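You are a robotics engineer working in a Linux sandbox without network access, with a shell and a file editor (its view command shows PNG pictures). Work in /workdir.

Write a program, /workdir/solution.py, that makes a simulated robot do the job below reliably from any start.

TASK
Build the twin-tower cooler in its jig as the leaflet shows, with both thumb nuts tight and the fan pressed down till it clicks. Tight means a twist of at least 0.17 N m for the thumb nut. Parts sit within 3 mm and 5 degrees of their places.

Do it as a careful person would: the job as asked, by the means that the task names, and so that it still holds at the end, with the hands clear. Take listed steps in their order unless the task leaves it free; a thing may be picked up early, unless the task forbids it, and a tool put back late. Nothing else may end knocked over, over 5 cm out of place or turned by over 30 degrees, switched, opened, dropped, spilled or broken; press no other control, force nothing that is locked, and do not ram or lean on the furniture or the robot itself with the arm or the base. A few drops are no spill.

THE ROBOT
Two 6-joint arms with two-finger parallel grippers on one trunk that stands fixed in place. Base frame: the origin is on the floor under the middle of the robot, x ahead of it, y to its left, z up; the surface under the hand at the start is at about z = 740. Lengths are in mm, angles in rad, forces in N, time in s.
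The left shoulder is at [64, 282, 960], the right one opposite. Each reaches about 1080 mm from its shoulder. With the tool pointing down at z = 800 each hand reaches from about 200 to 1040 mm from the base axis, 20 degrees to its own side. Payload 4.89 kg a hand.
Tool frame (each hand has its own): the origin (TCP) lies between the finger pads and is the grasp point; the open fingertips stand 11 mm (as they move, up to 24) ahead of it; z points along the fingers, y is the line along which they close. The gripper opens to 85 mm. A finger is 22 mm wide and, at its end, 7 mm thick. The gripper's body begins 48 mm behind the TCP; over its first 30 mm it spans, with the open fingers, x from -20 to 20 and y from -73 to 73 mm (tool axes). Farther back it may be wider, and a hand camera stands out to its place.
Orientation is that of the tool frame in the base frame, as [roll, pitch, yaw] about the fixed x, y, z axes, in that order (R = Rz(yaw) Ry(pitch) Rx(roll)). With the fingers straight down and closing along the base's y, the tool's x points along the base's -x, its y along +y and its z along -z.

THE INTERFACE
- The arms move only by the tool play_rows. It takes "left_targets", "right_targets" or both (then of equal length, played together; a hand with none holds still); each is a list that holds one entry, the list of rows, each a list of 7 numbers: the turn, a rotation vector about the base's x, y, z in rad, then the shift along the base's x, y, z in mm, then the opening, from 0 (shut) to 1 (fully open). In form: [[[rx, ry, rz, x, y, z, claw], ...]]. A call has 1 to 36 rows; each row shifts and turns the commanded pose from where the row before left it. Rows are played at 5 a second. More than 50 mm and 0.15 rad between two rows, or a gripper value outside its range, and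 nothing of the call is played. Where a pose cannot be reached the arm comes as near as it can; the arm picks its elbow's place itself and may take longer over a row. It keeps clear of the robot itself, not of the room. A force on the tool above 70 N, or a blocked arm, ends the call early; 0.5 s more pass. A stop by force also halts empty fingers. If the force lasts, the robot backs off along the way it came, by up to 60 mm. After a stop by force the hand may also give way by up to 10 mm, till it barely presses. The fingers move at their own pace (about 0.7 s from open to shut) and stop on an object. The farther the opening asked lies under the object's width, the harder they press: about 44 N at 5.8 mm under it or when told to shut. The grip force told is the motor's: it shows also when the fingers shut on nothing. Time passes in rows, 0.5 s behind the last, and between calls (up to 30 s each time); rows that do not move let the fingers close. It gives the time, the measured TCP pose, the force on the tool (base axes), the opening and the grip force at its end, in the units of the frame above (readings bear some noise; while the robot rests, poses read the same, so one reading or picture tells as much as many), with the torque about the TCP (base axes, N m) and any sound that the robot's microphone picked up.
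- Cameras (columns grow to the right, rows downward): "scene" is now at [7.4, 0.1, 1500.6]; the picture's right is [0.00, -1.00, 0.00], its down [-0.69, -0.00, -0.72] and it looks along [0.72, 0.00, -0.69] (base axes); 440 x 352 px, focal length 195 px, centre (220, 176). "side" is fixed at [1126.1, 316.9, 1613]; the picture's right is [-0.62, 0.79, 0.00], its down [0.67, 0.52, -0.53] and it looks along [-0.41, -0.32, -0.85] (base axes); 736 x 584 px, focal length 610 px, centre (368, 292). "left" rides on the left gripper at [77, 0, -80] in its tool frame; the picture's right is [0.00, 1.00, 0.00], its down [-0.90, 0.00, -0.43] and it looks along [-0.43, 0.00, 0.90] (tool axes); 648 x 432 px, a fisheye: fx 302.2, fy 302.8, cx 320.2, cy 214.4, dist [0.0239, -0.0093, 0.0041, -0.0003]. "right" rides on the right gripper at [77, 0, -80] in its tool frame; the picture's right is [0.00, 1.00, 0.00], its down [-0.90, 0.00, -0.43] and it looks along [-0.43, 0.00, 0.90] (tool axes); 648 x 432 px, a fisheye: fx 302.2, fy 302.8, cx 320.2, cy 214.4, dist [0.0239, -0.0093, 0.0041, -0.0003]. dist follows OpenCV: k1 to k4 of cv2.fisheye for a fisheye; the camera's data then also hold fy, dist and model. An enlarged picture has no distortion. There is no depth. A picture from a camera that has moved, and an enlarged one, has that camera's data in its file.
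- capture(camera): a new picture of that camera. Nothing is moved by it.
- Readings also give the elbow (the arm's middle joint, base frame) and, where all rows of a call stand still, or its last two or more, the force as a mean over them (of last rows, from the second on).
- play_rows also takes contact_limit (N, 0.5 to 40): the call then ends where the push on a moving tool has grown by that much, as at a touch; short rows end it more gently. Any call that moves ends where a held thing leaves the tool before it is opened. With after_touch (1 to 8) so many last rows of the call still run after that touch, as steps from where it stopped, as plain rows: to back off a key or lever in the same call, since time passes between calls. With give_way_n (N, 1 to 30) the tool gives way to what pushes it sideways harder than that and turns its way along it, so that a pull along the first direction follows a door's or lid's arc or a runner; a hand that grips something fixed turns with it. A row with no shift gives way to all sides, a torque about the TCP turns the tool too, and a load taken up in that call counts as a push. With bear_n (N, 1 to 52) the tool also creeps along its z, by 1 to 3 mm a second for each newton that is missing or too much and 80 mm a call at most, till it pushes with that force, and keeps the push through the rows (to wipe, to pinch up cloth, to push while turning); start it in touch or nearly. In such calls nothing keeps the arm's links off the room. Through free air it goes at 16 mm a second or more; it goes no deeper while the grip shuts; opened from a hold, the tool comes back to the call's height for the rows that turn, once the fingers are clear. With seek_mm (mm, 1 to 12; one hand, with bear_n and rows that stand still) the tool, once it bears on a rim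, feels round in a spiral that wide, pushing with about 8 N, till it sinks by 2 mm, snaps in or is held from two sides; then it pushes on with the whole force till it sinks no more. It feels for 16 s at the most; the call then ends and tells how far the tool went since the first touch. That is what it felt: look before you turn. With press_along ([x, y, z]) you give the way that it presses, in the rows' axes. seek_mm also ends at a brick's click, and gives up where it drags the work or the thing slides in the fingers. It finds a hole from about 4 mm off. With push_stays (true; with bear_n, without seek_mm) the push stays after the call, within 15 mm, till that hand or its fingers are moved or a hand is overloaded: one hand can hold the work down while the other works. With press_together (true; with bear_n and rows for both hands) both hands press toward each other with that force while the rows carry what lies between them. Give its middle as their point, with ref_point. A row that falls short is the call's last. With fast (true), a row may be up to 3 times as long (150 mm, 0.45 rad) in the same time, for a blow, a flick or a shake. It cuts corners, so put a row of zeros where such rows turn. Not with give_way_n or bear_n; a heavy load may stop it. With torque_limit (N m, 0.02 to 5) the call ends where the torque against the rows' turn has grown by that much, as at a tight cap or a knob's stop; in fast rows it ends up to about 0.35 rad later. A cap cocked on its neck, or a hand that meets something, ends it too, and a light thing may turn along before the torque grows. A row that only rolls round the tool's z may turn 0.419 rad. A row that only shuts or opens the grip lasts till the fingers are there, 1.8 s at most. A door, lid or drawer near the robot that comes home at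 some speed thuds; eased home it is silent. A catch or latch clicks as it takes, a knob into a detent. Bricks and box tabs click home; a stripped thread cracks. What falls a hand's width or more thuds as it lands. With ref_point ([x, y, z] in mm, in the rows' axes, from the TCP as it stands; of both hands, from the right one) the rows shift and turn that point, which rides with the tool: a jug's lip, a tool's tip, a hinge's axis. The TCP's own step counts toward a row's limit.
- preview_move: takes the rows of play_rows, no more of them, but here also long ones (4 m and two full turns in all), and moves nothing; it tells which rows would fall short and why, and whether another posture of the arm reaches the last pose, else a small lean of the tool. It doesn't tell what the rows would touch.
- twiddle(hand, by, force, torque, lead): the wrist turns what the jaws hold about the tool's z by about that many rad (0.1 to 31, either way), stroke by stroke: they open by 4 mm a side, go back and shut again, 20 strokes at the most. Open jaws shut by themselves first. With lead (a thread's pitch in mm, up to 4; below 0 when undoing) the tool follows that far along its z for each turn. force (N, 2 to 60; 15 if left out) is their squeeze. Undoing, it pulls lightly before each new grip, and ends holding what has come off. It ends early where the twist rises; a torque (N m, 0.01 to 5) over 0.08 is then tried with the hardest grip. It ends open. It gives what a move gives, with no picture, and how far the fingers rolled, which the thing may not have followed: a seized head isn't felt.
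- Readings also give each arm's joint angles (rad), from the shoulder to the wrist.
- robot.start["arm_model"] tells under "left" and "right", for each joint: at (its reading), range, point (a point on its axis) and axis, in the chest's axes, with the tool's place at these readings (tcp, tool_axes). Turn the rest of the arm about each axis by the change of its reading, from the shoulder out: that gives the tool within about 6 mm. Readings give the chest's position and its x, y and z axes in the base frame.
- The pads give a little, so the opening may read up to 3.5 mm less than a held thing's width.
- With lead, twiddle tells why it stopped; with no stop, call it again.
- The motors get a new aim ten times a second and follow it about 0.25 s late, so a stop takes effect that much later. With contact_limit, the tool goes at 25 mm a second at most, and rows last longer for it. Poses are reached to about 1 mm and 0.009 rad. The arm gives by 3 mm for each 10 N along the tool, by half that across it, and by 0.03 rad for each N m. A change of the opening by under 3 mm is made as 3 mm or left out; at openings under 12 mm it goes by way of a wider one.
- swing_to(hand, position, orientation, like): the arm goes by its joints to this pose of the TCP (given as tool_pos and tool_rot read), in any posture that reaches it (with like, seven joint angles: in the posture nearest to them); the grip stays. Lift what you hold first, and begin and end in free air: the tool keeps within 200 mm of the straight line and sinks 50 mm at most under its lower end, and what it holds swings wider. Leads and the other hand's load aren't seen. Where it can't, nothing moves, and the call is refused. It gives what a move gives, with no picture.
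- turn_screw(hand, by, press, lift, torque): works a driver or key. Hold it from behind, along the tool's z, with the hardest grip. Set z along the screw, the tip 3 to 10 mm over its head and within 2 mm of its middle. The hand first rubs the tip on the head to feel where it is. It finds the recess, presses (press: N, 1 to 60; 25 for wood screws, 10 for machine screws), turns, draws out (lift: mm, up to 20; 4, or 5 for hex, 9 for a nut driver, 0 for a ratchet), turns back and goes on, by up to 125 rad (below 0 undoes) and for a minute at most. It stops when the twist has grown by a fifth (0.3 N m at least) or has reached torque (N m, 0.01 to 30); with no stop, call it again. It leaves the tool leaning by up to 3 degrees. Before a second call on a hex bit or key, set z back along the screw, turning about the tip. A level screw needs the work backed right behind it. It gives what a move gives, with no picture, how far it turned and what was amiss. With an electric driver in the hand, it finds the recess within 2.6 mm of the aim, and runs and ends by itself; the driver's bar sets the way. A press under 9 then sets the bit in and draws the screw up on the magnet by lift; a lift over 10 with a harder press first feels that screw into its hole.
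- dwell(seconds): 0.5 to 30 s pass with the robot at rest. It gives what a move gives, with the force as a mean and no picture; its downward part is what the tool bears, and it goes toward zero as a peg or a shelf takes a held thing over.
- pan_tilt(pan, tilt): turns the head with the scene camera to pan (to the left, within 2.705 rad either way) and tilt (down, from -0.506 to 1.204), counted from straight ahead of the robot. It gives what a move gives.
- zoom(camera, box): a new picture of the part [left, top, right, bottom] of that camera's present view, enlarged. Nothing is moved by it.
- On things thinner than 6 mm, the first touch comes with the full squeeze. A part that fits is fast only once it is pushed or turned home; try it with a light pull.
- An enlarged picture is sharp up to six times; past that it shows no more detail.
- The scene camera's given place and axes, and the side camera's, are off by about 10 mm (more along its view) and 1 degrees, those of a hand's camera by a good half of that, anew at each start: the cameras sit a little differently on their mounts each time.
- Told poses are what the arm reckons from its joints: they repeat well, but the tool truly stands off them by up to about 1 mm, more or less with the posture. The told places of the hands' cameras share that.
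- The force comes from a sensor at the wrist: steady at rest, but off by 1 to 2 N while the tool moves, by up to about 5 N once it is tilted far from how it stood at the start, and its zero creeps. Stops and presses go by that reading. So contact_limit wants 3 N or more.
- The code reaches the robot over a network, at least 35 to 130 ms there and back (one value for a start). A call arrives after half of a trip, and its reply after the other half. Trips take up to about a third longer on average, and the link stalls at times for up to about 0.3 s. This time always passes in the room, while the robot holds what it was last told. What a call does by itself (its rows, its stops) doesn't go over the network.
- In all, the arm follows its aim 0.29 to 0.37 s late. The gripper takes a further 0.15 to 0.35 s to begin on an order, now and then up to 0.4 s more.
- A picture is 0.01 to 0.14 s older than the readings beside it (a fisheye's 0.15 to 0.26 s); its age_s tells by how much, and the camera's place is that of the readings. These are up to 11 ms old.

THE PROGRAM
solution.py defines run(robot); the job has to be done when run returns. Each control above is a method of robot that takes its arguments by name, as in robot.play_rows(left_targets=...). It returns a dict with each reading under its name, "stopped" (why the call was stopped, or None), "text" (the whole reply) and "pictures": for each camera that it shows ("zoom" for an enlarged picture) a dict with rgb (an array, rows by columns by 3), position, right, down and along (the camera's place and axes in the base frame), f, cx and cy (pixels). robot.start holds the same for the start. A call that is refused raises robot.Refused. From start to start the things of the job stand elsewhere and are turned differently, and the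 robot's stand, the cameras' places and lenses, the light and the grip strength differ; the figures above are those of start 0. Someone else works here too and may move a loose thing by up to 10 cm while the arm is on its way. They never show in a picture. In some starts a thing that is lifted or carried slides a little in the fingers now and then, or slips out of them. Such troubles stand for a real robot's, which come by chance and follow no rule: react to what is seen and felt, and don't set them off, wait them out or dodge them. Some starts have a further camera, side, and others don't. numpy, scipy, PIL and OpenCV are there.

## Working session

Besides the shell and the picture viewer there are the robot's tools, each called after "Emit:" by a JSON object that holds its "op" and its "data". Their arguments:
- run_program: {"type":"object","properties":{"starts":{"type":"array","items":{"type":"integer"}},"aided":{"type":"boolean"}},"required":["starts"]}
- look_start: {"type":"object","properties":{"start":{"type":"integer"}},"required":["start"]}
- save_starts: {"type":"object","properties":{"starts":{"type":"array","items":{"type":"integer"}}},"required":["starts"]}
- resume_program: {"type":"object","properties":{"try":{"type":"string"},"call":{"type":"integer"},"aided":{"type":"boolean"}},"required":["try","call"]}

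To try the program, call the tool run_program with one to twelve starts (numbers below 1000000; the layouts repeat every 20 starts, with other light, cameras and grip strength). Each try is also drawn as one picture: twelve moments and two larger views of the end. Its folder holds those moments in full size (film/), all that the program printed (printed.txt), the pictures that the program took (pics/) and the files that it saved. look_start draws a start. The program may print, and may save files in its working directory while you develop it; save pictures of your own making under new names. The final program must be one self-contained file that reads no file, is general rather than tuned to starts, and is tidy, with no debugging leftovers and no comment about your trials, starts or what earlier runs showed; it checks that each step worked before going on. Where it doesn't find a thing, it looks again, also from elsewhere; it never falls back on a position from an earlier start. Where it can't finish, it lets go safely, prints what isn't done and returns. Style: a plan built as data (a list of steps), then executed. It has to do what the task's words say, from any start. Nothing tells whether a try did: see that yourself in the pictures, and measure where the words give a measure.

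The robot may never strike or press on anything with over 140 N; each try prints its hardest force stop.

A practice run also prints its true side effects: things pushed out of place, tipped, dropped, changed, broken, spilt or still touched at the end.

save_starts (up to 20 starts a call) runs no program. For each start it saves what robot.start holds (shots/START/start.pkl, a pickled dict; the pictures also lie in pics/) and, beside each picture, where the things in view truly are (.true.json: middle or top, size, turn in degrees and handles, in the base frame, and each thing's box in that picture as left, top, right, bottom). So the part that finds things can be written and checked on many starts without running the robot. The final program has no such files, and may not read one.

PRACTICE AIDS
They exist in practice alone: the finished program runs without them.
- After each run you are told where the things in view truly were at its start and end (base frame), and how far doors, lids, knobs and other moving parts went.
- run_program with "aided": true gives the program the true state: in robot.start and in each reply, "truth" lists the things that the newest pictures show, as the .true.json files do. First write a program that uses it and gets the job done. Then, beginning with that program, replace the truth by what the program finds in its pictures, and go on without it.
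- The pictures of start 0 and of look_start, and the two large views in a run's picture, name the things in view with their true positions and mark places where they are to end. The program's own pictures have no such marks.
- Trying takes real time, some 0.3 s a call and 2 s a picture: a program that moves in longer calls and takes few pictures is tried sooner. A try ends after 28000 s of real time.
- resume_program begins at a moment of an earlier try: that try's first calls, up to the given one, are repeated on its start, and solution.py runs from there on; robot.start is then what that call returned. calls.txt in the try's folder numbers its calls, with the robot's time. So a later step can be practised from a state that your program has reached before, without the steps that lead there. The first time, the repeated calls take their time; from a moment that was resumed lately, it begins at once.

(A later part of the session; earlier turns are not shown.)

```bash
cd /workdir && cat src/e_arm.py src/f_plan.py
```

```text
# ---------------------------------------------------------------- the arms

class Setback(Exception):
    """A step did not go as it should."""


def stance(T):
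    """A tool pose as six numbers: its turn away from pointing down, and its place."""
    return np.r_[turn_between(DOWN, T), T[:3, 3]]


def between(A, B, step=40.0):
    """Poses from A to B, one row apart, that never wind the wrist through a half turn."""
    a, b = stance(A), stance(B)
    count = int(max(1, np.ceil(distance(A, B) / step), np.ceil(np.linalg.norm((b - a)[:3]) / 0.14)))
    return [shift(*s[3:]) @ turn(*s[:3]) @ DOWN for s in np.linspace(a, b, count + 1)[1:]]


def raised(T, by):
    return shift(z=by) @ T


def drawn_back(T, by):
    return T @ shift(z=-by)


class Arm:
    """One arm with its gripper and camera; `readings` is shared by both arms."""

    def __init__(self, robot, readings, side):
        self.robot, self.readings, self.side = robot, readings, side
        self.sign = 1 if side == 'left' else -1
        self.shoulder = np.add(robot.start['chest position'], robot.start['arm_model'][side]['point'][0])
        self.home = shift(450, self.sign * 480, 1100) @ DOWN
        self.lens, self.mount = robot.start['pictures'][side], np.eye(4)
        self.opening, self.offset = 85.0, np.zeros(3)
        self.eye = frame(CAMERA_PLACE, (inv(self.pose) @ camera_pose(self.lens))[:3, :3])
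        self.offset = apply(self.pose, CAMERA_PLACE) - self.lens['position']

    def read(self, name):
        return np.array(self.readings[f'{self.side}_{name}'], float)

    @property
    def pose(self):
        return frame(self.read('tool_pos') - self.offset, Rotation.from_euler('xyz', self.read('tool_rot')).as_matrix())

    @property
    def width(self):
        return float(self.read('gripper_width'))

    def wrist(self, T):
        """For tool poses: how far the elbow is stretched (mm; infinite out of range), and points along the wrist."""
        along = T[..., :3, 2]
        centre = T[..., :3, 3] - 242 * along
        dx, dy, _ = np.moveaxis(centre - self.shoulder, -1, 0)
        pan = np.arctan2(dy, dx) + self.sign * np.arcsin(134 / np.maximum(np.hypot(dx, dy), 134))
        side = np.stack([-np.sin(pan), np.cos(pan), 0 * pan], -1)
        outward = unit(np.cross(along, side))
        first = centre - 100 * outward
        forearm = first + self.sign * 134 * side
        stretch = np.linalg.norm(forearm - self.shoulder, axis=-1)
        fine = (stretch > 230) & (np.abs((along * side).sum(-1)) < 0.9) & ((T[..., :3, 0] * outward).sum(-1) < 0.94)
        fine &= (np.einsum('...ij,ij', T[..., :3, :3], DOWN[:3, :3]) > -0.4) & (first[..., 2] > TABLE + 90)
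        return np.where(fine, stretch, np.inf), np.stack([centre, first, (first + forearm) / 2, forearm], -2)

    def reaches(self, *poses):
        return self.wrist(np.array(poses))[0].max() < STRETCH

    def call(self, control, **arguments):
        reply = getattr(self.robot, control)(**arguments)
        self.readings.update(reply)
        return reply

    def row(self, spin=(0, 0, 0), way=(0, 0, 0)):
        return [*map(float, spin), *map(float, way), float(np.clip(self.opening / 85, 0, 1))]

    def rows(self, goals, step=40.0):
        poses = [self.pose]
        for goal in goals:
            poses += between(poses[-1], goal, step)
        return [self.row(turn_between(A, B), (B - A)[:3, 3]) for A, B in zip(poses, poses[1:])]

    def play(self, rows, **options):
        """Play rows; gives why they were stopped, or None."""
        for first in range(0, len(rows), 36):
            stopped = self.call('play_rows', **{f'{self.side}_targets': [rows[first:first + 36]]}, **options)['stopped']
            if stopped:
                return stopped

    def go(self, *goals, step=40.0):
        stopped = self.play(self.rows(goals, step) + [self.row()] * 2)
        if stopped or distance(self.pose, goals[-1]) > 8:
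            raise Setback(f'the {self.side} arm did not get there ({stopped})')

    def feel(self, *goals, step=5.0, limit=8.0):
        """Move gently, and stop at a touch."""
        return self.play(self.rows(goals, step), contact_limit=limit)

    def grip(self, opening):
        self.opening = opening
        self.play([self.row()])
        self.play([self.row()] * 2)

    def viewpoint(self, point, away, yaw):
        """A tool pose within reach from which the camera sees a point from about above."""
        across = np.cross(unit((point - self.shoulder) * (1, 1, 0)), Z)
        for lean in np.arange(0, 0.9, 0.1):
            R = turn(*lean * across) @ turn(z=yaw) @ DOWN
            T = shift(*point) @ R @ shift(*-(CAMERA_PLACE + away * unit(np.array([-0.15, 0, 1]))))
            if self.reaches(T):
                return T
        raise Setback(f'the {self.side} camera cannot get to see a place')

    def zoom(self, box):
        picture = self.call('zoom', camera=self.side, box=[int(v) for v in box])['pictures']['zoom']
        return View(picture, self.mount, [(jaws(round(self.width)), self.pose)])

    def look(self, points):
        """An enlarged picture of the place where these points are."""
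        uv = project(self.lens, self.pose @ self.eye @ self.mount, points)
        size = np.array(self.lens['rgb'].shape[1::-1])
        half = np.minimum(np.maximum(np.ptp(uv, axis=0).max() / 2 + 12, 54), size / 2)
        middle = np.clip((uv.min(0) + uv.max(0)) / 2, half, size - half)
        return self.zoom([*(middle - half), *(middle + half)])


# ---------------------------------------------------------------- choosing grips

class Thing:
    def __init__(self, kind, pose):
        self.kind, self.pose = kind, pose


Grip = collections.namedtuple('Grip', 'arm pose width')
Move = collections.namedtuple('Move', 'grip goal final')
GRIP_ROOM = 10


@functools.lru_cache(None)
def grips(kind):
    """Tool poses in a thing's frame that pinch it, with their widths and how poor a hold each gives."""
    poses, widths, costs = [], [], []
    for (point, axis, width), sign, angle, (bite, cost) in itertools.product(
            kind.pinches, (1, -1), np.arange(24) * np.pi / 12, ((12, 0), (8, 0.2), (5, 0.5), (3, 0.9))):
        along = turn(*angle * axis)[:3, :3] @ -Z
        T = frame(point + (bite - fingertip(width)) * along, np.column_stack([np.cross(sign * axis, along), sign * axis, along]))
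        if clearance(jaws(width + 2), T, [(kind.shape, np.eye(4))], 1) > 0.3:
            poses.append(T), widths.append(width), costs.append(cost)
    return np.array(poses), np.array(widths), np.array(costs)


def room(arm, T, width, obstacles, far):
    """Least gap between a posed hand, with its wrist, and the table or the obstacles."""
    far = min(far, apply(T, jaws(width).points)[:, 2].min() - TABLE - 1, apply(T, WRIST.points)[:, 2].min() - TABLE - 5)
    far = clearance(WRIST, T, obstacles, clearance(jaws(width), T, obstacles, far))
    links = arm.wrist(T)[1]
    return min([far, *(shape.gap(apply(inv(U), links), 100) - 65 for shape, U in obstacles)])


def grip_room(grip, kind, T, obstacles):
    """Least gap, up to 6 mm, as the hand comes to a thing or leaves it, with it or without."""
    tool, wide, gap = T @ grip.pose, min(85, grip.width + GRIP_ROOM), 6.0
    for back in (0, 20, 45):
        gap = room(grip.arm, drawn_back(tool, back), wide, obstacles, gap)
        if gap < 1 or clearance(jaws(wide), drawn_back(tool, back), [(kind.shape, T)], 1) < 0.3:
            return 0.0
    for up in (0, 25, 60):
        gap = room(grip.arm, raised(tool, up), grip.width, obstacles, gap) if gap >= 1 else gap
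    return gap


def strain(arm, tools, lift):
    """How awkward tool poses are for an arm that must also draw back and rise from them; infinite out of reach."""
    stretch = np.max([arm.wrist(T)[0] for T in (tools, drawn_back(tools, 60), raised(tools, lift))], 0)
    tilt = np.arccos(np.clip(-tools[..., 2, 2], -1, 1))
    twist = 1 + tools[..., 0, 0]
    cost = (tilt / 0.3) ** 2 + 0.25 * twist + np.maximum(np.minimum(stretch, 900) - 700, 0) / 100
    return np.where((stretch < STRETCH) & (tilt < 1.6), cost, np.inf)


def next_move(arms, part, goals, stops, obstacles, lift):
    """First move of the best way to bring a part to one of the goals, by way of stops on the table if need be."""
    poses, widths, costs = grips(part.kind)
    options = [Grip(arm, T, width) for arm in arms for T, width in zip(poses, widths)]
    places = np.array([part.pose, *goals, *stops])
    ends = slice(1, 1 + len(goals))
    lifts = [60] + [lift] * len(goals) + [60] * len(stops)
    cost = np.array([np.hstack([strain(arm, T @ poses, up) + costs / 2 for arm in arms]) for T, up in zip(places, lifts)])
    mix = np.sqrt(np.arange(2, 18)).reshape(4, 4)
    tags = np.array([np.hstack([(T @ poses * mix).sum((1, 2)) + widths + arm.sign for arm in arms]) for T in places])
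    cost[ends] *= 2
    toll = 4 + 0.5 * (((places @ np.r_[part.kind.shape.middle, 1])[:, 2] - TABLE) / 15) ** 2
    toll[ends] = 0
    checked = np.zeros(cost.shape, bool)
    for _ in range(1500):
        best, ways = np.where(np.arange(len(places)) == 0, 0, np.inf), [[] for _ in places]
        for _ in range(4 if len(stops) else 1):
            onward = best[:, None] + cost
            onward[ends] = np.inf
            total = onward.min(0) + cost + toll[:, None]
            sources, held, before = onward.argmin(0), total.argmin(1), list(ways)
            for n in np.flatnonzero(total.min(1) < best):
                best[n], ways[n] = total[n, held[n]], before[sources[held[n]]] + [(sources[held[n]], held[n]), (n, held[n])]
        end = 1 + best[ends].argmin()
        if not np.isfinite(best[end]):
            return None
        if all(checked[key] for key in ways[end]):
            n, g = ways[end][1]
            return Move(options[g], places[n], n == end)
        for n, g in ways[end]:
            if not checked[n, g]:
                gap, same = grip_room(options[g], part.kind, places[n], obstacles), np.abs(tags - tags[n, g]) < 1e-6
                cost[same] += 1.5 * (1 - gap / 6) ** 2 if gap >= 1 else np.inf
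                checked |= same
```

```bash
cd /workdir && cat src/g_job.py
```

```text
# ---------------------------------------------------------------- the job

@dataclasses.dataclass(eq=False)
class Step:
    """An action on a part whose place in the jig is `seat`. It comes in from `entry` above, and may stay `proud`."""
    action: object
    kind: Kind
    seat: np.ndarray
    entry: float = 0
    proud: float = 0


Load = collections.namedtuple('Load', 'part grip origin')
STROKE = 0.415


class Job:
    """What is known of the bench, and the actions that the plan is made of."""

    def __init__(self, robot):
        readings = dict(robot.start)
        self.arms = [Arm(robot, readings, side) for side in HANDS]
        self.arm, self.load = self.arms[0], None
        self.jig, self.assembly, self.built = None, JIG.shape, []
        self.fixtures, self.parts, self.bare = [], [], None

    # -------- knowing where things are

    def obstacles(self, but=None):
        return [(self.assembly, self.jig), *((t.kind.shape, t.pose) for t in self.fixtures + self.parts if t is not but)]

    def sweep(self, stands):
        """Pictures of the table from above, half by each hand."""
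        views = []
        for arm in self.arms:
            self.use(arm)
            for x, y, z, pitch in stands:
                self.travel(shift(x, arm.sign * y, z) @ turn(y=pitch) @ DOWN)
                views.append(arm.zoom([170, 0, 470, 300]))
        return views

    def calibrate(self, views):
        """Find the jig and, from views all round it, how each camera sits on its hand."""
        guesses = Search(views).guesses(JIG, 0)
        if not guesses:
            raise Setback('the jig is not to be seen')
        found = []
        for arm in self.arms[::-1]:
            self.use(arm)
            jig = guesses[0]
            for away, yaw in ((300, 1.3), (240, 0), (300, -1.3)):
                self.travel(arm.viewpoint(jig[:3, 3] + (0, 0, 20), away, yaw))
                views.append(arm.look(apply(jig, 1.1 * JIG.shape.points)))
            own = [view for view in views if view.mount is arm.mount]
            for reach in (14, 6, 6, 2):
                jig, quality = fit(JIG.shape, jig, own, [8, 8, 0, 0, 0, 0.1], reach, mount_free=[5, 5, 9, 0.01, 0.01, 0.01])
            if quality < 0.45:
                raise Setback('the jig is not seen clearly')
            found.append(jig)
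        self.jig = found[-1]

    def take_stock(self, views):
        """Find the fixtures and the loose parts; gives the kinds of which some are missing."""
        wanted = collections.Counter(step.kind for step in PLAN if step.action is Job.mount and step not in self.built)
        search = Search(views, [(self.assembly, self.jig)])
        self.fixtures, self.parts, missing = [], [], []
        for kind in (LEAFLET, HOLDER, PIPE, FAN, REST, COVER, PACK, CLAMP, BASE, NUT):
            if not kind.pinches:
                self.fixtures += [Thing(kind, T) for T in search.find(kind, 1)]
                continue
            slots = [t.pose @ shift(0, y, 8) for t in self.fixtures for y in (-44, -22, 22, 44) if (t.kind, kind) == (HOLDER, PIPE)]
            seats = [self.jig @ raised(step.seat, up) for step in PLAN if step.kind is kind and step not in self.built
                     and step.action is Job.mount for up in np.arange(0, step.entry, 12)]
            found = search.find(kind, wanted[kind], slots)
            found += search.find(kind, wanted[kind] - len(found), slots + seats, thorough=True)
            self.parts += [Thing(kind, T) for T in found]
            missing += [kind] * (wanted[kind] - len(found))
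        self.bare = search.bare() * search.mat
        return missing

    def survey(self):
        """Look the table over; where a part is missing, look again from elsewhere."""
        views = self.sweep([(520, 400, 1100, 0), (830, 400, 1100, -0.2), (830, 130, 1100, -0.2), (520, 130, 1100, 0)])
        if self.jig is None:
            self.calibrate(views)
        if self.take_stock(views):
            self.take_stock(views + self.sweep([(640, 520, 1060, 0), (700, 270, 1040, 0), (680, 0, 1040, 0), (440, 200, 1040, 0)]))

    def stops(self, part):
        """Poses on free parts of the mat in which a part can be set down."""
        free = self.bare.copy()
        for shape, T in self.obstacles(part):
            cells = (apply(T, shape.points)[:, 1::-1] - MAT[0, 0, ::-1]) / CELL
            cv2.fillConvexPoly(free, cv2.convexHull(cells.astype(np.int32)), 0)
        spare = CELL * cv2.distanceTransform(np.pad(free, 1), cv2.DIST_L2, 5)[1:-1, 1:-1] - part.kind.shape.radius
        merit = np.minimum(spare, 50) - 0.12 * np.linalg.norm(MAT - (self.jig[:2, 3] - (120, 0)), axis=2)
        merit[(spare < 8) | (MAT[..., 0] > 900)] = -np.inf
        poses = []
        for _ in range(6):
            cell = np.unravel_index(merit.argmax(), merit.shape)
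            if np.isfinite(merit[cell]):
                poses += [shift(*MAT[cell], TABLE) @ turn(z=yaw) @ shift(*-apply(rest, part.kind.shape.middle)[:2]) @ rest
                          for rest in part.kind.rests for yaw in np.arange(12) * np.pi / 6]
            merit[np.linalg.norm(MAT - MAT[cell], axis=2) < 120] = -np.inf
        return poses

    # -------- moving about

    def use(self, arm):
        """Go on with this arm; the other waits aside."""
        for other in self.arms:
            if other is not arm and distance(other.pose, other.home) > 20:
                self.arm = other
                self.travel(other.home)
        self.arm = arm

    def travel(self, goal, held=None):
        """Rise as far as is needed to pass over everything, go across, and come down to the goal."""
        arm, start = self.arm, self.arm.pose
        obstacles = self.obstacles(self.load and self.load.part) if self.jig is not None else []
        moving = [(jaws(round(arm.width)), np.eye(4)), (WRIST, np.eye(4))]
        if self.load:
            moving.append((self.load.part.kind.shape, inv(self.load.grip.pose) if held is None else held))

        def free(T):
            return room(arm, T, round(arm.width), obstacles, 15) >= 15 and all(
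                apply(T @ U, shape.points)[:, 2].min() > TABLE + 55 and clearance(shape, T @ U, obstacles, 15) >= 15 for shape, U in moving)

        for level in np.arange(min(start[2, 3], goal[2, 3]), 1160, 15):
            ends = [raised(T, max(0, level - T[2, 3])) for T in (start, goal)]
            if all(free(T) for T in ends + between(*ends, 30)):
                return arm.go(*ends, goal)
        raise Setback('there is no free way')

    # -------- handling parts

    def pick(self, part, grip):
        arm, shape = grip.arm, part.kind.shape
        self.use(arm)
        arm.opening = min(85, grip.width + GRIP_ROOM)
        self.travel(drawn_back(part.pose @ grip.pose, 60))
        view = arm.look(apply(part.pose, shape.middle + 1.2 * (shape.points - shape.middle)))
        T, quality = fit(shape, part.pose, [view], [4, 4, 1, 0.02, 0.02, 0.08], 6, self.obstacles(part))
        if quality < 0.4:
            raise Setback(f'the {part.kind.name} is not where it was')
        part.pose, tool = T, T @ grip.pose
        arm.go(drawn_back(tool, 45))
        arm.feel(tool)
        if distance(arm.pose, tool) > 3:
            raise Setback(f'the fingers met something on their way to the {part.kind.name}')
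        arm.grip(max(0, grip.width - 8))
        if not -4.5 < arm.width - grip.width < 2.5:
            raise Setback(f'the fingers missed the {part.kind.name}')
        self.load = Load(part, grip, arm.pose)
        if arm.feel(raised(arm.pose, 45 if part.kind is PIPE else 15), limit=15):
            raise Setback(f'the {part.kind.name} did not come free')

    def line_up(self, goal, entry, on_jig):
        """Bring the load over its goal, going by pictures that show both; gives the tool's pose at the goal."""
        arm, shape = self.arm, self.load.part.kind.shape
        held, jig, seat = inv(self.load.grip.pose), self.jig, inv(self.jig) @ goal
        self.travel(raised(goal @ inv(held), entry + 8))
        for _ in range(4):
            tool = arm.pose
            view = arm.look(np.vstack([apply(tool @ held, shape.points), apply(goal, 1.3 * shape.points)]))
            axes = np.kron(np.eye(2), tool[:3, :3])
            for slides in ([0], [0.12, -0.12, 0.25, -0.25]):
                T, quality = max((fit(shape, tool @ turn(y=a) @ held, [view], axes * [3, 1, 3, 0.02, 0.08, 0.05], 6, [(self.assembly, jig)])
                                  for a in slides), key=second)
                if quality > 0.5:
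                    break
            if quality < 0.35:
                raise Setback(f'the {self.load.part.kind.name} does not sit right in the fingers')
            if on_jig:
                jig = fit(self.assembly, jig, [view], [1, 1, 0.5, 0.002, 0.002, 0.005], 3, [(shape, T)])[0]
            held, goal = inv(tool) @ T, jig @ seat
            over = raised(goal @ inv(held), entry + 8)
            if distance(over, tool) < 3 and angle_between(over, tool) < 0.04:
                break
            arm.go(raised(over, 4), over)
        return goal @ inv(held)

    def let_go(self):
        self.arm.grip(min(85, self.load.grip.width + GRIP_ROOM))
        self.load = None
        self.arm.go(drawn_back(self.arm.pose, 45), step=15)

    def set_down(self, goal):
        part, tool = self.load.part, self.line_up(goal, 12, False)
        self.arm.go(raised(tool, 12))
        self.arm.feel(raised(tool, -3), step=3, limit=4)
        part.pose = goal
        self.let_go()

    def insert(self, step, goal):
        """Lower the load into its seat; where it meets something early, lift it and try a little to the side."""
        arm = self.arm
        for aside in ((0, 0), (0, 0), (1.2, 0), (-1.2, 0), (0, 1.2), (0, -1.2)):
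            tool = shift(*aside) @ self.line_up(goal, step.entry, True)
            arm.go(raised(tool, step.entry + 4), raised(tool, step.entry))
            arm.feel(raised(tool, -2), step=3)
            self.check_hold()
            if arm.pose[2, 3] - tool[2, 3] < step.proud + 1.5:
                self.load.part.pose = goal
                return self.let_go()
            arm.feel(raised(arm.pose, step.entry + 8 + tool[2, 3] - arm.pose[2, 3]), limit=20)
        raise Setback(f'the {step.kind.name} does not go in')

    def check_hold(self):
        if self.arm.width < self.load.grip.width - 5:
            raise Setback(f'the {self.load.part.kind.name} slipped out of the fingers')

    def set_aside(self, part):
        move = next_move(self.arms, part, [T for T in self.stops(part) if T[2, 2] < 0.5 or part.kind is not FAN], [], self.obstacles(part), 60)
        if move is None:
            raise Setback(f'the {part.kind.name} is in the way and cannot be gripped')
        self.pick(part, move.grip)
        self.set_down(move.goal)

    def seated(self, step, T, proud):
        """Whether a part in this pose sits in the seat of a step."""
        off = inv(self.jig @ step.seat) @ T
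        return (np.hypot(*off[:2, 3]) < 2.5 and -2.5 < off[2, 3] < proud + 2.5
                and min(angle_between(off, A) for A in step.kind.alike) < 0.07 + np.pi / 24 * (step.kind is NUT))

    def inspect(self, step, T):
        """The pose that a part near its seat is seen in, or None."""
        shape, rest = step.kind.shape, joined([(JIG.shape, np.eye(4)), *((s.kind.shape, s.seat) for s in self.built if s.seat is not step.seat)])
        view = self.arm.look(apply(T, shape.middle + 1.5 * (shape.points - shape.middle)))
        jig = fit(rest, self.jig, [view], [1, 1, 0.5, 0.002, 0.002, 0.005], 3, [(shape, T)])[0]
        T, quality = fit(shape, jig @ inv(self.jig) @ T, [view], [2, 2, 2, 0.02, 0.02, 0.03], 4, [(rest, jig)])
        return self.jig @ inv(jig) @ T if quality > 0.35 else None

    def recover(self):
        """Put back what is held, take the hand clear, and look the table over afresh."""
        arm = self.arm
        if self.load and arm.width > self.load.grip.width - 5:
            if distance(arm.pose, self.load.origin) > 20:
                self.travel(raised(self.load.origin, 50))
            arm.feel(raised(self.load.origin, -2), step=3, limit=5)
            self.let_go()
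        self.load = None
        arm.grip(min(85, arm.width + GRIP_ROOM) if arm.opening < arm.width - 2 else arm.opening)
        if arm.pose[2, 3] < TABLE + 220:
            arm.feel(drawn_back(arm.pose, 40), limit=20)

    # -------- the actions

    def mount(self, step):
        """Bring a part of the step's kind into its seat."""
        seats = [self.jig @ step.seat @ A for A in step.kind.alike]
        for _ in range(8):
            spares = sorted((p for p in self.parts if p.kind is step.kind), key=lambda p: distance(p.pose, seats[0]))
            if not spares:
                raise Setback(f'no {step.kind.name} is to be seen')
            if self.seated(step, spares[0].pose, step.proud):
                self.parts.remove(spares[0])
                self.built.append(step)
                self.assembly = joined([(JIG.shape, np.eye(4)), *((s.kind.shape, s.seat) for s in self.built)])
                return
            stray = [p for p in self.parts if p is not spares[0] and clearance(p.kind.shape, p.pose, [(JIG_ROOM, self.jig)], 1) < 0]
            if stray:
                self.set_aside(stray[0])
                continue
            plans = ((p, next_move(self.arms, p, seats, self.stops(p), self.obstacles(p), step.entry + 25)) for p in spares)
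            part, move = next((plan for plan in plans if plan[1]), (spares[0], None))
            if move is None:
                others = [p for p in self.parts if p is not part and distance(p.pose, part.pose) < 130]
                if not others:
                    raise Setback(f'the {step.kind.name} cannot be gripped')
                self.set_aside(min(others, key=lambda p: distance(p.pose, part.pose)))
                continue
            self.pick(part, move.grip)
            if not move.final:
                self.set_down(move.goal)
                continue
            self.insert(step, move.goal)
            part.pose = self.inspect(step, raised(move.goal, max(0, step.proud - 1.5)))
            if part.pose is None or not self.seated(step, part.pose, step.proud):
                self.parts.remove(part)
                raise Setback(f'the {step.kind.name} is not seen in its seat')
        raise Setback(f'the {step.kind.name} does not get to its seat')

    def over(self, point, width, yaws):
        """Take the better arm above a point of the assembly; gives the tool's pose with the fingertips there."""
        tools = np.array([self.jig @ shift(*point) @ turn(z=yaw) @ DOWN @ shift(z=-fingertip(width)) for yaw in yaws])
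        costs = np.array([strain(arm, tools, 70) + 0.3 * (arm is not self.arm) for arm in self.arms])
        arm, tool = np.unravel_index(costs.argmin(), costs.shape)
        if not np.isfinite(costs.min()):
            raise Setback('the jig is out of reach')
        self.use(self.arms[arm])
        self.arm.opening = width
        self.travel(raised(tools[tool], 45))
        view = self.arm.look(apply(self.jig, self.assembly.points))
        return fit(self.assembly, self.jig, [view], [1, 1, 0.5, 0.002, 0.002, 0.005], 3)[0] @ inv(self.jig) @ tools[tool]

    def straddle(self, step):
        """Lower the open fingers round a nut, turned back for a stroke that passes clear of the pipes."""
        tool = self.over(apply(step.seat, (0, 0, 13)), 34, (STROKE, STROKE + np.pi))
        self.arm.go(raised(tool, 25))
        self.arm.feel(tool, step=3)
        if distance(self.arm.pose, tool) > 2.5:
            raise Setback('the fingers do not get round the thumb nut')
        return tool

    def run_down(self, step):
        """Turn a nut down its stud until it bears."""
        self.straddle(step)
        arm, rows = self.arm, []
        for arm.opening, way in ((16, -1), (34, 1)) * 4:
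            rows += [arm.row(), *[arm.row((0, 0, way * STROKE))] * 2, arm.row()]
        bears = any(arm.play(rows, torque_limit=0.1) for _ in range(16))
        arm.grip(34)
        arm.go(raised(arm.pose, 45), step=15)
        T = self.inspect(step, self.jig @ step.seat)
        if not bears or T is None or not self.seated(step, T, 0):
            raise Setback('the thumb nut has not run down')

    def tighten(self, step):
        tool, arm = self.straddle(step), self.arm
        for _ in range(6):
            tight = 'torque asked' in str(arm.call('twiddle', hand=arm.side, by=0.8, lead=1.0, torque=0.26)['stopped'])
            arm.grip(34)
            if tight:
                return arm.go(raised(arm.pose, 45), step=15)
            arm.go(tool)
        raise Setback('the thumb nut does not get tight')

    def press(self, step):
        """Push the fan down by its tab until it clicks."""
        tool, arm = self.over(apply(step.seat, (0, 0, 105.6)), 0, (0, np.pi)), self.arm
        arm.go(raised(tool, 14))
        arm.feel(raised(tool, -2), step=2, limit=5)
        for force in (15, 30, 50):
            arm.play([arm.row()] * 10, bear_n=force)
        arm.go(raised(tool, 45), step=15)
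        T = self.inspect(step, self.jig @ step.seat)
        if T is None or not self.seated(step, T, 0):
            raise Setback('the fan has not gone home')


NUT_SEATS = [shift(0, y, 30) for y in (33, -33)]
FAN_SEAT = shift(z=30)
PLAN = [
    Step(Job.mount, BASE, shift(z=10), entry=16),
    *(Step(Job.mount, PIPE, shift(0, y, 15.5), entry=47) for y in (11, -11)),
    Step(Job.mount, CLAMP, shift(z=20), entry=28),
    *(step for seat in NUT_SEATS for step in (Step(Job.mount, NUT, seat, entry=18, proud=7.5), Step(Job.run_down, NUT, seat))),
    *(Step(Job.tighten, NUT, seat) for seat in NUT_SEATS),
    *(Step(Job.mount, PACK, shift(x, 0, z), entry=131 - z) for z in (54, 84) for x in (46, -46)),
    *(Step(Job.mount, COVER, shift(x, 0, 114), entry=17) for x in (46, -46)),
    Step(Job.mount, FAN, FAN_SEAT, entry=82, proud=8),
    Step(Job.press, FAN, FAN_SEAT),
]


def run(robot):
    job, done, setbacks, informed = Job(robot), 0, 0, False
    while done < len(PLAN) and setbacks < 6:
        try:
            if not informed:
                job.recover()
                job.survey()
                informed = True
            PLAN[done].action(job, PLAN[done])
            done, setbacks = done + 1, 0
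        except (Setback, robot.Refused) as setback:
            print(f'Setback: {setback}')
            setbacks, informed = setbacks + 1, False
    try:
        job.recover()
        job.use(None)
    except (Setback, robot.Refused) as setback:
        print(f'The hands could not be parked: {setback}')
    for step in PLAN[done:]:
        print(f'Not done: {step.action.__name__.replace("_", " ")} {step.kind.name}')
```

```bash
cd /workdir && cat src/c_vision.py src/d_search.py; cat dev/dbg.py dev/dbg2.py mk.sh
```

```text
# ---------------------------------------------------------------- pictures and edge fitting

def camera_pose(picture):
    axes = np.column_stack([picture[k] for k in ('right', 'down', 'along')])
    return frame(picture['position'], Rotation.from_matrix(axes).as_matrix())


def project(lens, pose, points):
    q = apply(inv(pose), points)
    xy = q[..., :2] / np.maximum(q[..., 2:], 1e-3)
    if lens.get('model') == 'fisheye':
        r = np.maximum(np.linalg.norm(xy, axis=-1, keepdims=True), 1e-9)
        a = np.arctan(r)
        xy = xy / r * a * np.polyval([*np.array(lens['dist'])[::-1], 1], a * a)
    return xy * [lens['f'], lens.get('fy', lens['f'])] + [lens['cx'] - 0.5, lens['cy'] - 0.5]


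class View:
    """A picture with its camera. `told` is the camera's pose as given, `mount` the correction found for it."""

    def __init__(self, picture, mount, blockers=()):
        self.picture, self.mount, self.blockers = picture, mount, list(blockers)
        self.told = camera_pose(picture)
        rgb = cv2.GaussianBlur(np.asarray(picture['rgb'], np.float32), (0, 0), 0.7)
        r, g, b = np.moveaxis(np.log(rgb + 25), 2, 0)
        self.features = np.dstack([(r + 2 * g + b) / 4, 1.2 * (r - g), 0.8 * (b - g)])
        self.size = np.array(rgb.shape[1::-1])

    @property
    def pose(self):
        return self.told @ self.mount

    def halved(self):
        lens = {key: self.picture[key] / 2 for key in ('f', 'cx', 'cy')}
        rgb = cv2.resize(np.asarray(self.picture['rgb']), None, fx=0.5, fy=0.5, interpolation=cv2.INTER_AREA)
        return View({**self.picture, **lens, 'rgb': rgb}, self.mount, self.blockers)

    def project(self, points):
        return project(self.picture, self.pose, points)

    def contains(self, uv, margin=3):
        return ((uv > margin) & (uv < self.size - 1 - margin)).all(-1)

    def clear(self, points, others=()):
        """Which points lie in the picture with nothing known in front of them."""
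        ok = self.contains(self.project(points))
        for shape, T in [*self.blockers, *others]:
            back = inv(T)
            ok[ok] = ~shape.hides(apply(back, points[ok]), apply(back, self.pose[:3, 3]), 0.8)
        return ok


def sample(image, uv):
    uv = uv.astype(np.float32)
    return cv2.remap(image, uv[..., 0], uv[..., 1], cv2.INTER_LINEAR, borderMode=cv2.BORDER_REPLICATE)


class Edges:
    """The edges of a posed shape that one view should show, and the steps in the picture across each."""

    def __init__(self, shape, T, view, reach, others=()):
        eye = apply(inv(T), view.pose[:3, 3])
        sight = unit(eye - shape.at)
        front1, front2 = (shape.n1 * sight).sum(1) > 0, (shape.n2 * sight).sum(1) > 0
        shown = np.where(shape.crease, front1 | front2, front1 ^ front2)
        shown[shown] = ~shape.hides(shape.at[shown], eye, -0.12)
        shown[shown] = apply(T, shape.at[shown])[:, 2] > TABLE - 3
        self.whole = shape.weight[shown].sum()
        shown[shown] = view.clear(apply(T, shape.at[shown]), others)
        self.view, self.index = view, np.flatnonzero(shown)
        self.local = shape.at[shown]
        if not len(self.local):
            return
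        points = apply(T, self.local)
        self.uv = view.project(points)
        rate = np.stack([(view.project(points + 0.1 * e) - self.uv) / 0.1 for e in np.eye(3)], -1)
        along = np.einsum('nij,nj->ni', rate, shape.along[shown] @ T[:3, :3].T)
        self.across = unit(along[:, ::-1] * [1, -1])
        self.slope = np.einsum('ni,nij->nj', self.across, rate)
        self.scale = np.median(np.linalg.norm(self.slope, axis=1))
        self.weight = shape.weight[shown] * np.minimum(1, 1.3 * np.linalg.norm(along, axis=1) / self.scale)
        self.span = int(np.ceil(reach * self.scale)) + 3
        offsets = np.arange(-self.span - 1, self.span + 2)
        grid = self.uv[:, None] + offsets[None, :, None] * self.across[:, None]
        stride = np.clip(0.5 * self.scale, 0.8, 1.5)
        profile = np.mean([sample(view.features, grid + k * stride * unit(along)[:, None]) for k in (-2, -1, 0, 1, 2)], 0)
        self.steps = np.linalg.norm(profile[:, 2:] - profile[:, :-2], axis=2)
        low, mid, high = self.steps[:, :-2], self.steps[:, 1:-1], self.steps[:, 2:]
        place = offsets[2:-2] + 0.5 * (low - high) / np.minimum(low - 2 * mid + high, -1e-6)
        strength = np.where((mid > low) & (mid >= high), mid ** 2 / (mid ** 2 + 0.1 ** 2), 0)
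        best = np.argsort(-strength, 1)[:, :6]
        self.places = np.take_along_axis(place, best, 1)
        self.strengths = np.take_along_axis(strength, best, 1)

    def match(self, T, blur):
        """Miss (px) of each edge point from the steps near it, and how much that is to be trusted."""
        moved = ((self.view.project(apply(T, self.local)) - self.uv) * self.across).sum(1)
        misses = self.places - moved[:, None]
        sigma = np.hypot(blur * self.scale, 0.7)
        likely = self.strengths * np.exp(-0.5 * (misses / sigma) ** 2)
        total = likely.sum(1) + 1e-9
        return (likely * misses).sum(1) / total, total / (total + 0.15)

    def jacobian(self, T, pivot):
        points = apply(T, self.local)
        return np.hstack([self.slope, np.cross(points - pivot, self.slope)])


def nudged(T, step, pivot):
    return shift(*(pivot + step[:3])) @ turn(*step[3:]) @ shift(*-pivot) @ T


def fit(shape, T, views, free, reach=3.0, others=(), mount_free=None):
    """Pose at which the shape's edges best meet the pictures, with the share of them that is borne out.

    The columns of `free` are the motions allowed (shift and turn in base axes), each as large as it is
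    unsure. With `mount_free` the camera's correction, which the views share, is found along with it.
    """
    free = np.diag(free) if np.ndim(free) == 1 else free
    mount_free = np.zeros(6) if mount_free is None else np.asarray(mount_free)
    n = free.shape[1]
    gone = np.zeros(n + 6)
    sets = []
    for blur in (reach / 2, reach / 4, min(reach / 8, 0.3)):
        sets = [e for e in (Edges(shape, T, v, max(2.5 * blur, 1.0), others) for v in views) if len(e.local)]
        for sharpness in (1, 1, 0.8, 0.8, 0.6, 0.6):
            pivot = apply(T, shape.middle)
            lhs, rhs = np.eye(n + 6), -gone
            for e in sets:
                miss, trust = e.match(T, blur * sharpness)
                camera = e.view.pose
                by_camera = -e.jacobian(T, camera[:3, 3]) @ np.kron(np.eye(2), camera[:3, :3])
                J = np.hstack([e.jacobian(T, pivot) @ free, by_camera * mount_free])
                w = trust * e.weight / 4
                lhs, rhs = lhs + (J.T * w) @ J, rhs + (J.T * w) @ miss
            step = np.linalg.solve(lhs, rhs)
            gone += step
            T = nudged(T, free @ step[:n], pivot)
            if mount_free.any():
                change = step[n:] * mount_free
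                views[0].mount[:] = views[0].mount @ shift(*change[:3]) @ turn(*change[3:])
    seen = sum(e.weight.sum() for e in sets)
    if seen < 0.15 * sum(e.whole for e in sets) + 3:
        return T, 0.0
    return T, sum((e.match(T, 0.2)[1] * e.weight).sum() for e in sets) / seen


# ---------------------------------------------------------------- finding things by colour and outline

CHROMA = {'green': [(-0.35, -0.08), (0, 0), (0.12, 0.04)], 'pale': [(0.22, 0.11), (0.28, 0.07)],
          'blue': [(-0.65, 0.53), (-0.1, 0.43), (0.15, 0.27)], 'copper': [(0.38, 0.05), (0.65, -0.12), (0.8, -0.35)],
          'brass': [(0.3, -0.05), (0.45, -0.2), (0.5, -0.8), (0.27, -0.4)], 'red': [(0.55, 0.05), (0.9, -0.05), (1.25, -0.45)],
          'orange': [(0.6, -0.3), (0.8, -0.65), (1.1, -0.9)]}
CELL = 2.5
FLAT = np.array([6, 6, 0.3, 0, 0, 0.1])
SNUG = np.array([2, 2, 1, 0.04, 0.04, 0.03])
LOOSE = np.array([6, 6, 8, 0.15, 0.15, 0.1])
first, second = operator.itemgetter(0), operator.itemgetter(1)
MAT = np.dstack(np.meshgrid(np.arange(300, 1220, CELL), np.arange(-600, 600, CELL), indexing='ij'))


@functools.lru_cache(None)
def chroma_tables():
    """For each colour, how well each chroma (against the mat's, from -2 to 2) suits it."""
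    grid = np.dstack(np.mgrid[-2:2:0.02, -2:2:0.02])
    away = {colour: np.min([np.linalg.norm(grid - p, axis=2) for a, b in zip(path, path[1:]) for p in np.linspace(a, b, 15)], 0)
            for colour, path in CHROMA.items()}
    nearest = np.min(list(away.values()), 0)
    slack = 0.02 + 0.2 * np.minimum(away['green'], away['pale'])
    return {colour: np.exp(-((d - nearest) / slack) ** 2).astype(np.float32) for colour, d in away.items()}


def likeness(view):
    """For each colour, how well each pixel suits it."""
    light, red, blue = np.moveaxis(view.features, 2, 0)
    mat = (red < -0.12) & (blue < 0.06) & (light > 4.5)
    tint = np.median(view.features[mat], 0)[1:] if mat.sum() > 200 else (-0.24, -0.1)
    i, j = (np.clip((c - t + 2) / 0.02 + 0.5, 0, 199).astype(int) for c, t in zip((red, blue), tint))
    like = {colour: table[i, j] for colour, table in chroma_tables().items()}
    for shiny in ('copper', 'brass'):
        like[shiny] = np.maximum(like[shiny], 0.5 * like['pale'] * (light > 5.45))
    like['black'] = np.maximum(like['pale'] * (light < 4.55), light < 3.8)
    like['pale'] = like['pale'] * (light > 4.0)
    like['fins'] = np.maximum(like['pale'], like['black'])
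    like['print'] = 1 - like['green']
    return like


def silhouettes(view, posed, grow=0):
    """For each colour, the pixels that the solids of that colour cover."""
    masks = {}
    for shape, T in posed:
        for solid in shape.solids:
            mask = masks.setdefault(solid.colour, np.zeros(view.size[::-1], np.uint8))
            outline = cv2.convexHull(view.project(apply(T, solid.points)).clip(-2e4, 2e4).round().astype(np.int32))
            cv2.fillConvexPoly(mask, outline, 1)
    return {colour: cv2.dilate(mask, np.ones((2 * grow + 1,) * 2)) for colour, mask in masks.items()}


@functools.lru_cache(None)
def stencil(kind, rest):
    """The lower part of a resting thing from above: its height, its pose, and weights for each colour and its rim."""
    T = kind.rests[rest]
    middle = apply(T, kind.shape.middle)[:2]
    reach = int(kind.shape.radius / CELL) + 4
    cells = np.dstack(np.mgrid[-reach:reach + 1, -reach:reach + 1]) * CELL + middle
    starts = apply(inv(T), np.c_[cells.reshape(-1, 2), np.full(cells.size // 2, 300)])
    entries = kind.shape.entries(starts, np.tile(-300 * T[2, :3], (len(starts), 1)))
    tops = 300 * (1 - entries.min(0).reshape(cells.shape[:2]))
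    colours = np.array([str(s.colour) for s in kind.shape.solids])[entries.argmin(0).reshape(tops.shape)]
    covered = np.isfinite(tops)
    low = covered & (tops < tops[covered].min() + 45)
    masks = {c: (low & (colours == c)).astype(np.float32) for c in kind.colours if (low & (colours == c)).any()}
    total = sum(np.sqrt(mask.sum()) for mask in masks.values())
    rim = cv2.dilate(low.astype(np.float32), np.ones((7, 7))) * ~covered
    return np.median(tops[low]), shift(*-middle) @ T, {c: m / np.sqrt(m.sum()) / total for c, m in masks.items()}, rim / rim.sum()


def correlate(image, weights, yaw):
    spin = cv2.getRotationMatrix2D((len(weights) // 2,) * 2, float(yaw), 1)
    return cv2.filter2D(image, -1, cv2.warpAffine(weights, spin, weights.shape), borderType=cv2.BORDER_CONSTANT)


class Search:
    """Looks for things on the mat, in those parts of some views that the known things leave unexplained."""

    def __init__(self, views, known=()):
        self.sharp, self.views, self.known = views, [view.halved() for view in views], []
        self.like = [likeness(view) for view in self.views]
        self.open = [1 - silhouettes(view, view.blockers, 2)[None].astype(np.float32) for view in self.views]
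        self.taken = [np.zeros_like(free) for free in self.open]
        self.mat = np.zeros(MAT.shape[:2], np.uint8)
        patches = cv2.findContours(self.bare(), cv2.RETR_EXTERNAL, cv2.CHAIN_APPROX_SIMPLE)[0]
        if patches:
            cv2.fillConvexPoly(self.mat, cv2.convexHull(max(patches, key=cv2.contourArea)), 1)
        for shape, T in known:
            self.explain(shape, T)

    def explain(self, shape, T):
        """Take a thing as known: its pixels count as mat from now on."""
        self.known.append((shape, T))
        for view, like, before in zip(self.views, self.like, self.taken):
            masks = silhouettes(view, [(shape, T)], 2)
            taken = np.max([mask if colour in (None, 'print') else mask * like[colour] for colour, mask in masks.items()], 0)
            like.update({c: np.float32(np.maximum(image, taken) if c == 'green' else image * (1 - taken)) for c, image in like.items()})
            np.maximum(before, taken, out=before)

    def bare(self):
        """The cells of the table that show the mat or a known thing."""
        green = self.from_above(['green'], 0)[0]['green'] > 0.6
        return cv2.morphologyEx(green.astype(np.uint8), cv2.MORPH_OPEN, np.ones((5, 5)))

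    def from_above(self, colours, height):
        """How well each cell of a level plane suits each colour in the mean, and the mat at best, over all views."""
        points = np.dstack([MAT, np.full(MAT.shape[:2], TABLE + height)])
        totals, count, empty = dict.fromkeys(colours, 0), 0, 0
        for view, like, free in zip(self.views, self.like, self.open):
            uv = view.project(points)
            weight = view.contains(uv) * sample(free, uv)
            totals, count = {c: total + weight * sample(like[c], uv) for c, total in totals.items()}, count + weight
            empty = np.maximum(empty, weight * sample(like['green'], uv))
        return {c: total / np.maximum(count, 1) for c, total in totals.items()}, empty

    def guesses(self, kind, rest, most=12):
        """Rough poses at which the thing's stencil suits the colours best."""
        height, T, weights, rim = stencil(kind, rest)
        maps, empty = self.from_above(weights, height)
        yaws = np.arange(0, 360 / len(kind.alike) if T[2, 2] > 0.99 else 360, 10)
        if kind is LEAFLET:
            yaws = np.arange(-120, -59, 2.5)
        scores = [sum(correlate(maps[c], w, yaw) for c, w in weights.items()) * (0.15 + 0.85 * correlate(empty, rim, yaw))
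                  for yaw in yaws]
        best, which = np.max(scores, 0) * self.mat, np.argmax(scores, 0)
        found = []
        while len(found) < most and best.max() > 0.2:
            cell = np.unravel_index(best.argmax(), best.shape)
            found.append(shift(*MAT[cell], TABLE) @ turn(z=np.radians(yaws[which[cell]])) @ T)
            best[np.linalg.norm(MAT - MAT[cell], axis=2) < max(22, kind.shape.radius / 3)] = 0
        return found

    def showing(self, shape, T):
        return [v for v in self.sharp if v.contains(v.project(apply(T, shape.points))).mean() > 0.3]

    def colour_share(self, shape, T):
        """The share of a posed shape's pixels that have its colours; a part of them may be hidden."""
        suited, shown, whole = 0, 0, 1
        for view, like, free, taken in zip(self.views, self.like, self.open, self.taken):
            masks = {c: mask * free for c, mask in silhouettes(view, [(shape, T)]).items() if c}
            covered = np.max(list(masks.values()), 0)
            suited += np.max([mask * like[c] for c, mask in masks.items()], 0).sum()
            shown, whole = shown + (covered * (1 - taken)).sum(), whole + covered.sum()
        return suited / max(shown, 0.6 * whole)

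    def refined(self, kind, T, free):
        """How well the edges are borne out, and the pose, after fitting them."""
        views = self.showing(kind.shape, T)
        near = [(s, U) for s, U in self.known if np.linalg.norm(apply(U, s.middle) - apply(T, kind.shape.middle)) < s.radius + 150]
        for reach in (np.clip(kind.shape.radius / 4, 9, 20), 6, 3) if kind.shape.radius > 50 or free[3] else (9, 3):
            T, quality = fit(kind.shape, T, views, free, reach, near)
        return quality, T

    def candidates(self, kind, hints, thorough):
        """Batches of fitted poses: at the hints and in the usual rest, or, if thorough, in any rest and on top of things."""
        yield [self.refined(kind, T, LOOSE if thorough else SNUG) for T in hints]
        for guesses in itertools.zip_longest(*(self.guesses(kind, rest) for rest in range(len(kind.rests) if thorough else 1))):
            batch = []
            for T in (T for T in guesses if T is not None and self.colour_share(kind.shape, T) > 0.45):
                spun = [nudged(T, np.r_[0, 0, 0, 0, 0, a], apply(T, kind.shape.middle)) for a in (0, np.pi / 2)]
                batch.append(max((self.refined(kind, U, FLAT) for U in spun[:1 + (kind in (PACK, COVER, HOLDER))]), key=first))
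                if thorough or kind is FAN:
                    quality, T = max((self.refined(kind, shift(z=up) @ batch[-1][1], LOOSE) for up in (8, 30)[:1 + thorough]), key=first)
                    batch.append((quality - 0.03, T))
            yield batch

    def find(self, kind, count, hints=(), thorough=False):
        """Poses of up to so many things of a kind, which then count as known."""
        pool, found = [], []

        def accept(least):
            while pool and len(found) < count:
                score, T = max(((quality * self.colour_share(kind.shape, T), T) for quality, T in pool), key=first)
                if score < least:
                    break
                found.append(T)
                self.explain(kind.shape, T)

        for batch in self.candidates(kind, hints, thorough) if count > 0 else ():
            pool += [(quality, T) for quality, T in batch if quality > 0.33]
            accept(0.5 if thorough else 0.44)
            if len(found) == count:
                break
        accept(0.33 if thorough or not kind.pinches else 0.44)
        return found
import pickle, time
np.set_printoptions(precision=2,suppress=True,linewidth=170)
def overlay(shape,T,view,others=(),im=None):
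    if im is None: im=np.ascontiguousarray(view.picture['rgb']).copy()
    e=Edges(shape,T,view,1,others)
    if len(e.local):
        m,t=e.match(T,0.2)
        for (u,v),tt in zip(e.uv,t):
            cv2.circle(im,(int(u*16),int(v*16)),16,(0,255,255) if tt>0.5 else (255,0,255),-1,cv2.LINE_AA,4)
    return im
NPIC=[0]
def show(tag,view,*posed):
    im=None
    for i,(s,T) in enumerate(posed): im=overlay(s,T,view,posed[:i]+posed[i+1:],im)
    NPIC[0]+=1; cv2.imwrite(f'v{NPIC[0]:03d}_{tag.replace(" ","_")}.jpg',im[:,:,::-1])
def P6(T): return f'{T[:3,3]} {np.degrees(Rotation.from_matrix(T[:3,:3]).as_rotvec())}'
LOG=open('log.txt','a')
def log(*a): print(*a,file=LOG,flush=True)
_call=Arm.call
def call(self,control,**a):
    t=time.time(); r=_call(self,control,**a)
    opts={k:v for k,v in a.items() if not k.endswith('targets')}; n=len(a.get(self.side+'_targets',[[]])[0])
    if control!='zoom':
        log(f'  [{r.get("time_s")}] {self.side[0]} {control[:4]} n={n} {opts or ""} -> {stance(self.pose)[3:].round(1)} {np.degrees(stance(self.pose)[:3]).round(1)} F{self.read("contact_force")} M{self.read("ft_torque")[2]} w{self.width} g{self.read("grasp_force")}',(r['stopped'] or '')[:90],{k:v for k,v in r.items() if not k.startswith(('left_','right_','chest','head','text','time_s','stopped','pictures','truth')) and 'joints allow' not in k} or '')
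    return r
Arm.call=call
NAME={id(k.shape):k.name for k in (JIG,BASE,PIPE,CLAMP,NUT,PACK,COVER,FAN,HOLDER,REST,LEAFLET)}
import sys
_fit=fit
def fit(shape,T,views,free,reach=3.0,others=(),mount_free=None):
    U,q=_fit(shape,T,views,free,reach,others,mount_free)
    f=sys._getframe(1); caller=f.f_code.co_name
    if caller=='<genexpr>': caller=f.f_back.f_code.co_name
    if caller!='refined':
        d=inv(T)@U; m=apply(U,shape.middle)-apply(T,shape.middle); nm=NAME.get(id(shape),'asm')
        log(f'    fit {caller} {nm} q={q:.2f} moved {m} {np.degrees(turn_between(T,U))}')
        if caller!='calibrate' and (nm not in('asm','jig') or caller=='over'):
            show(caller+'_'+nm,views[0],(shape,U),*[o for o in others if id(o[0]) not in NAME or o[0] is JIG.shape]); log(f'    pic {NPIC[0]}')
    return U,q
def traced(name):
    f=getattr(Job,name)
    def g(self,*a,**k):
        t=time.time(); what=[x.kind.name for x in a if hasattr(x,'kind')]
        log(f'> {name}',*what)
        try: r=f(self,*a,**k)
        except Setback as e:
            if not hasattr(e,'told'): log('!! SETBACK',e); e.told=1
            raise
        if name=='take_stock':
            log('  stock',*[f'{t.kind.name[-5:]}{apply(t.pose,t.kind.shape.middle).round().astype(int)}t{np.degrees(np.arccos(t.pose[2,2].clip(-1,1))):.0f}' for t in self.fixtures+self.parts],'MISSING',[k.name for k in r],f'{time.time()-t:.0f}s')
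            NPIC[0]+=1
            pickle.dump(dict(views=[dict(pic=dict(v.picture),side=[x.side for x in self.arms if x.mount is v.mount][0],pose=v.blockers[0][1],mount=v.mount) for v in a[0]],jig=self.jig,built=[PLAN.index(s) for s in self.built]),open(f'stock{NPIC[0]:03d}.pkl','wb'))
        if name=='calibrate': pickle.dump(dict(jig=self.jig,mounts=[x.mount for x in self.arms],offsets=[x.offset for x in self.arms],eyes=[x.eye for x in self.arms]),open('cal.pkl','wb'))
        return r
    g.__name__=name
    setattr(Job,name,g)
    for s in PLAN:
        if s.action is f: s.action=g
for n in 'survey calibrate take_stock pick set_down insert set_aside recover mount run_down tighten press'.split(): traced(n)
_nm=next_move
def next_move(arms,part,goals,stops,obstacles,lift):
    t=time.time(); m=_nm(arms,part,goals,stops,obstacles,lift)
    log('  plan',part.kind.name,m and f'{m.grip.arm.side} w{m.grip.width} from {stance(part.pose@m.grip.pose)[3:]} {np.degrees(stance(part.pose@m.grip.pose)[:3])} to {stance(m.goal@m.grip.pose)[3:]} {np.degrees(stance(m.goal@m.grip.pose)[:3])} final={m.final}',f'{time.time()-t:.1f}s')
    return m
#!/bin/sh
cd /workdir; cat src/a_geom.py src/b_models.py src/c_vision.py src/d_search.py src/e_arm.py src/f_plan.py src/g_job.py "$@" > solution.py; python -m py_compile solution.py
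```

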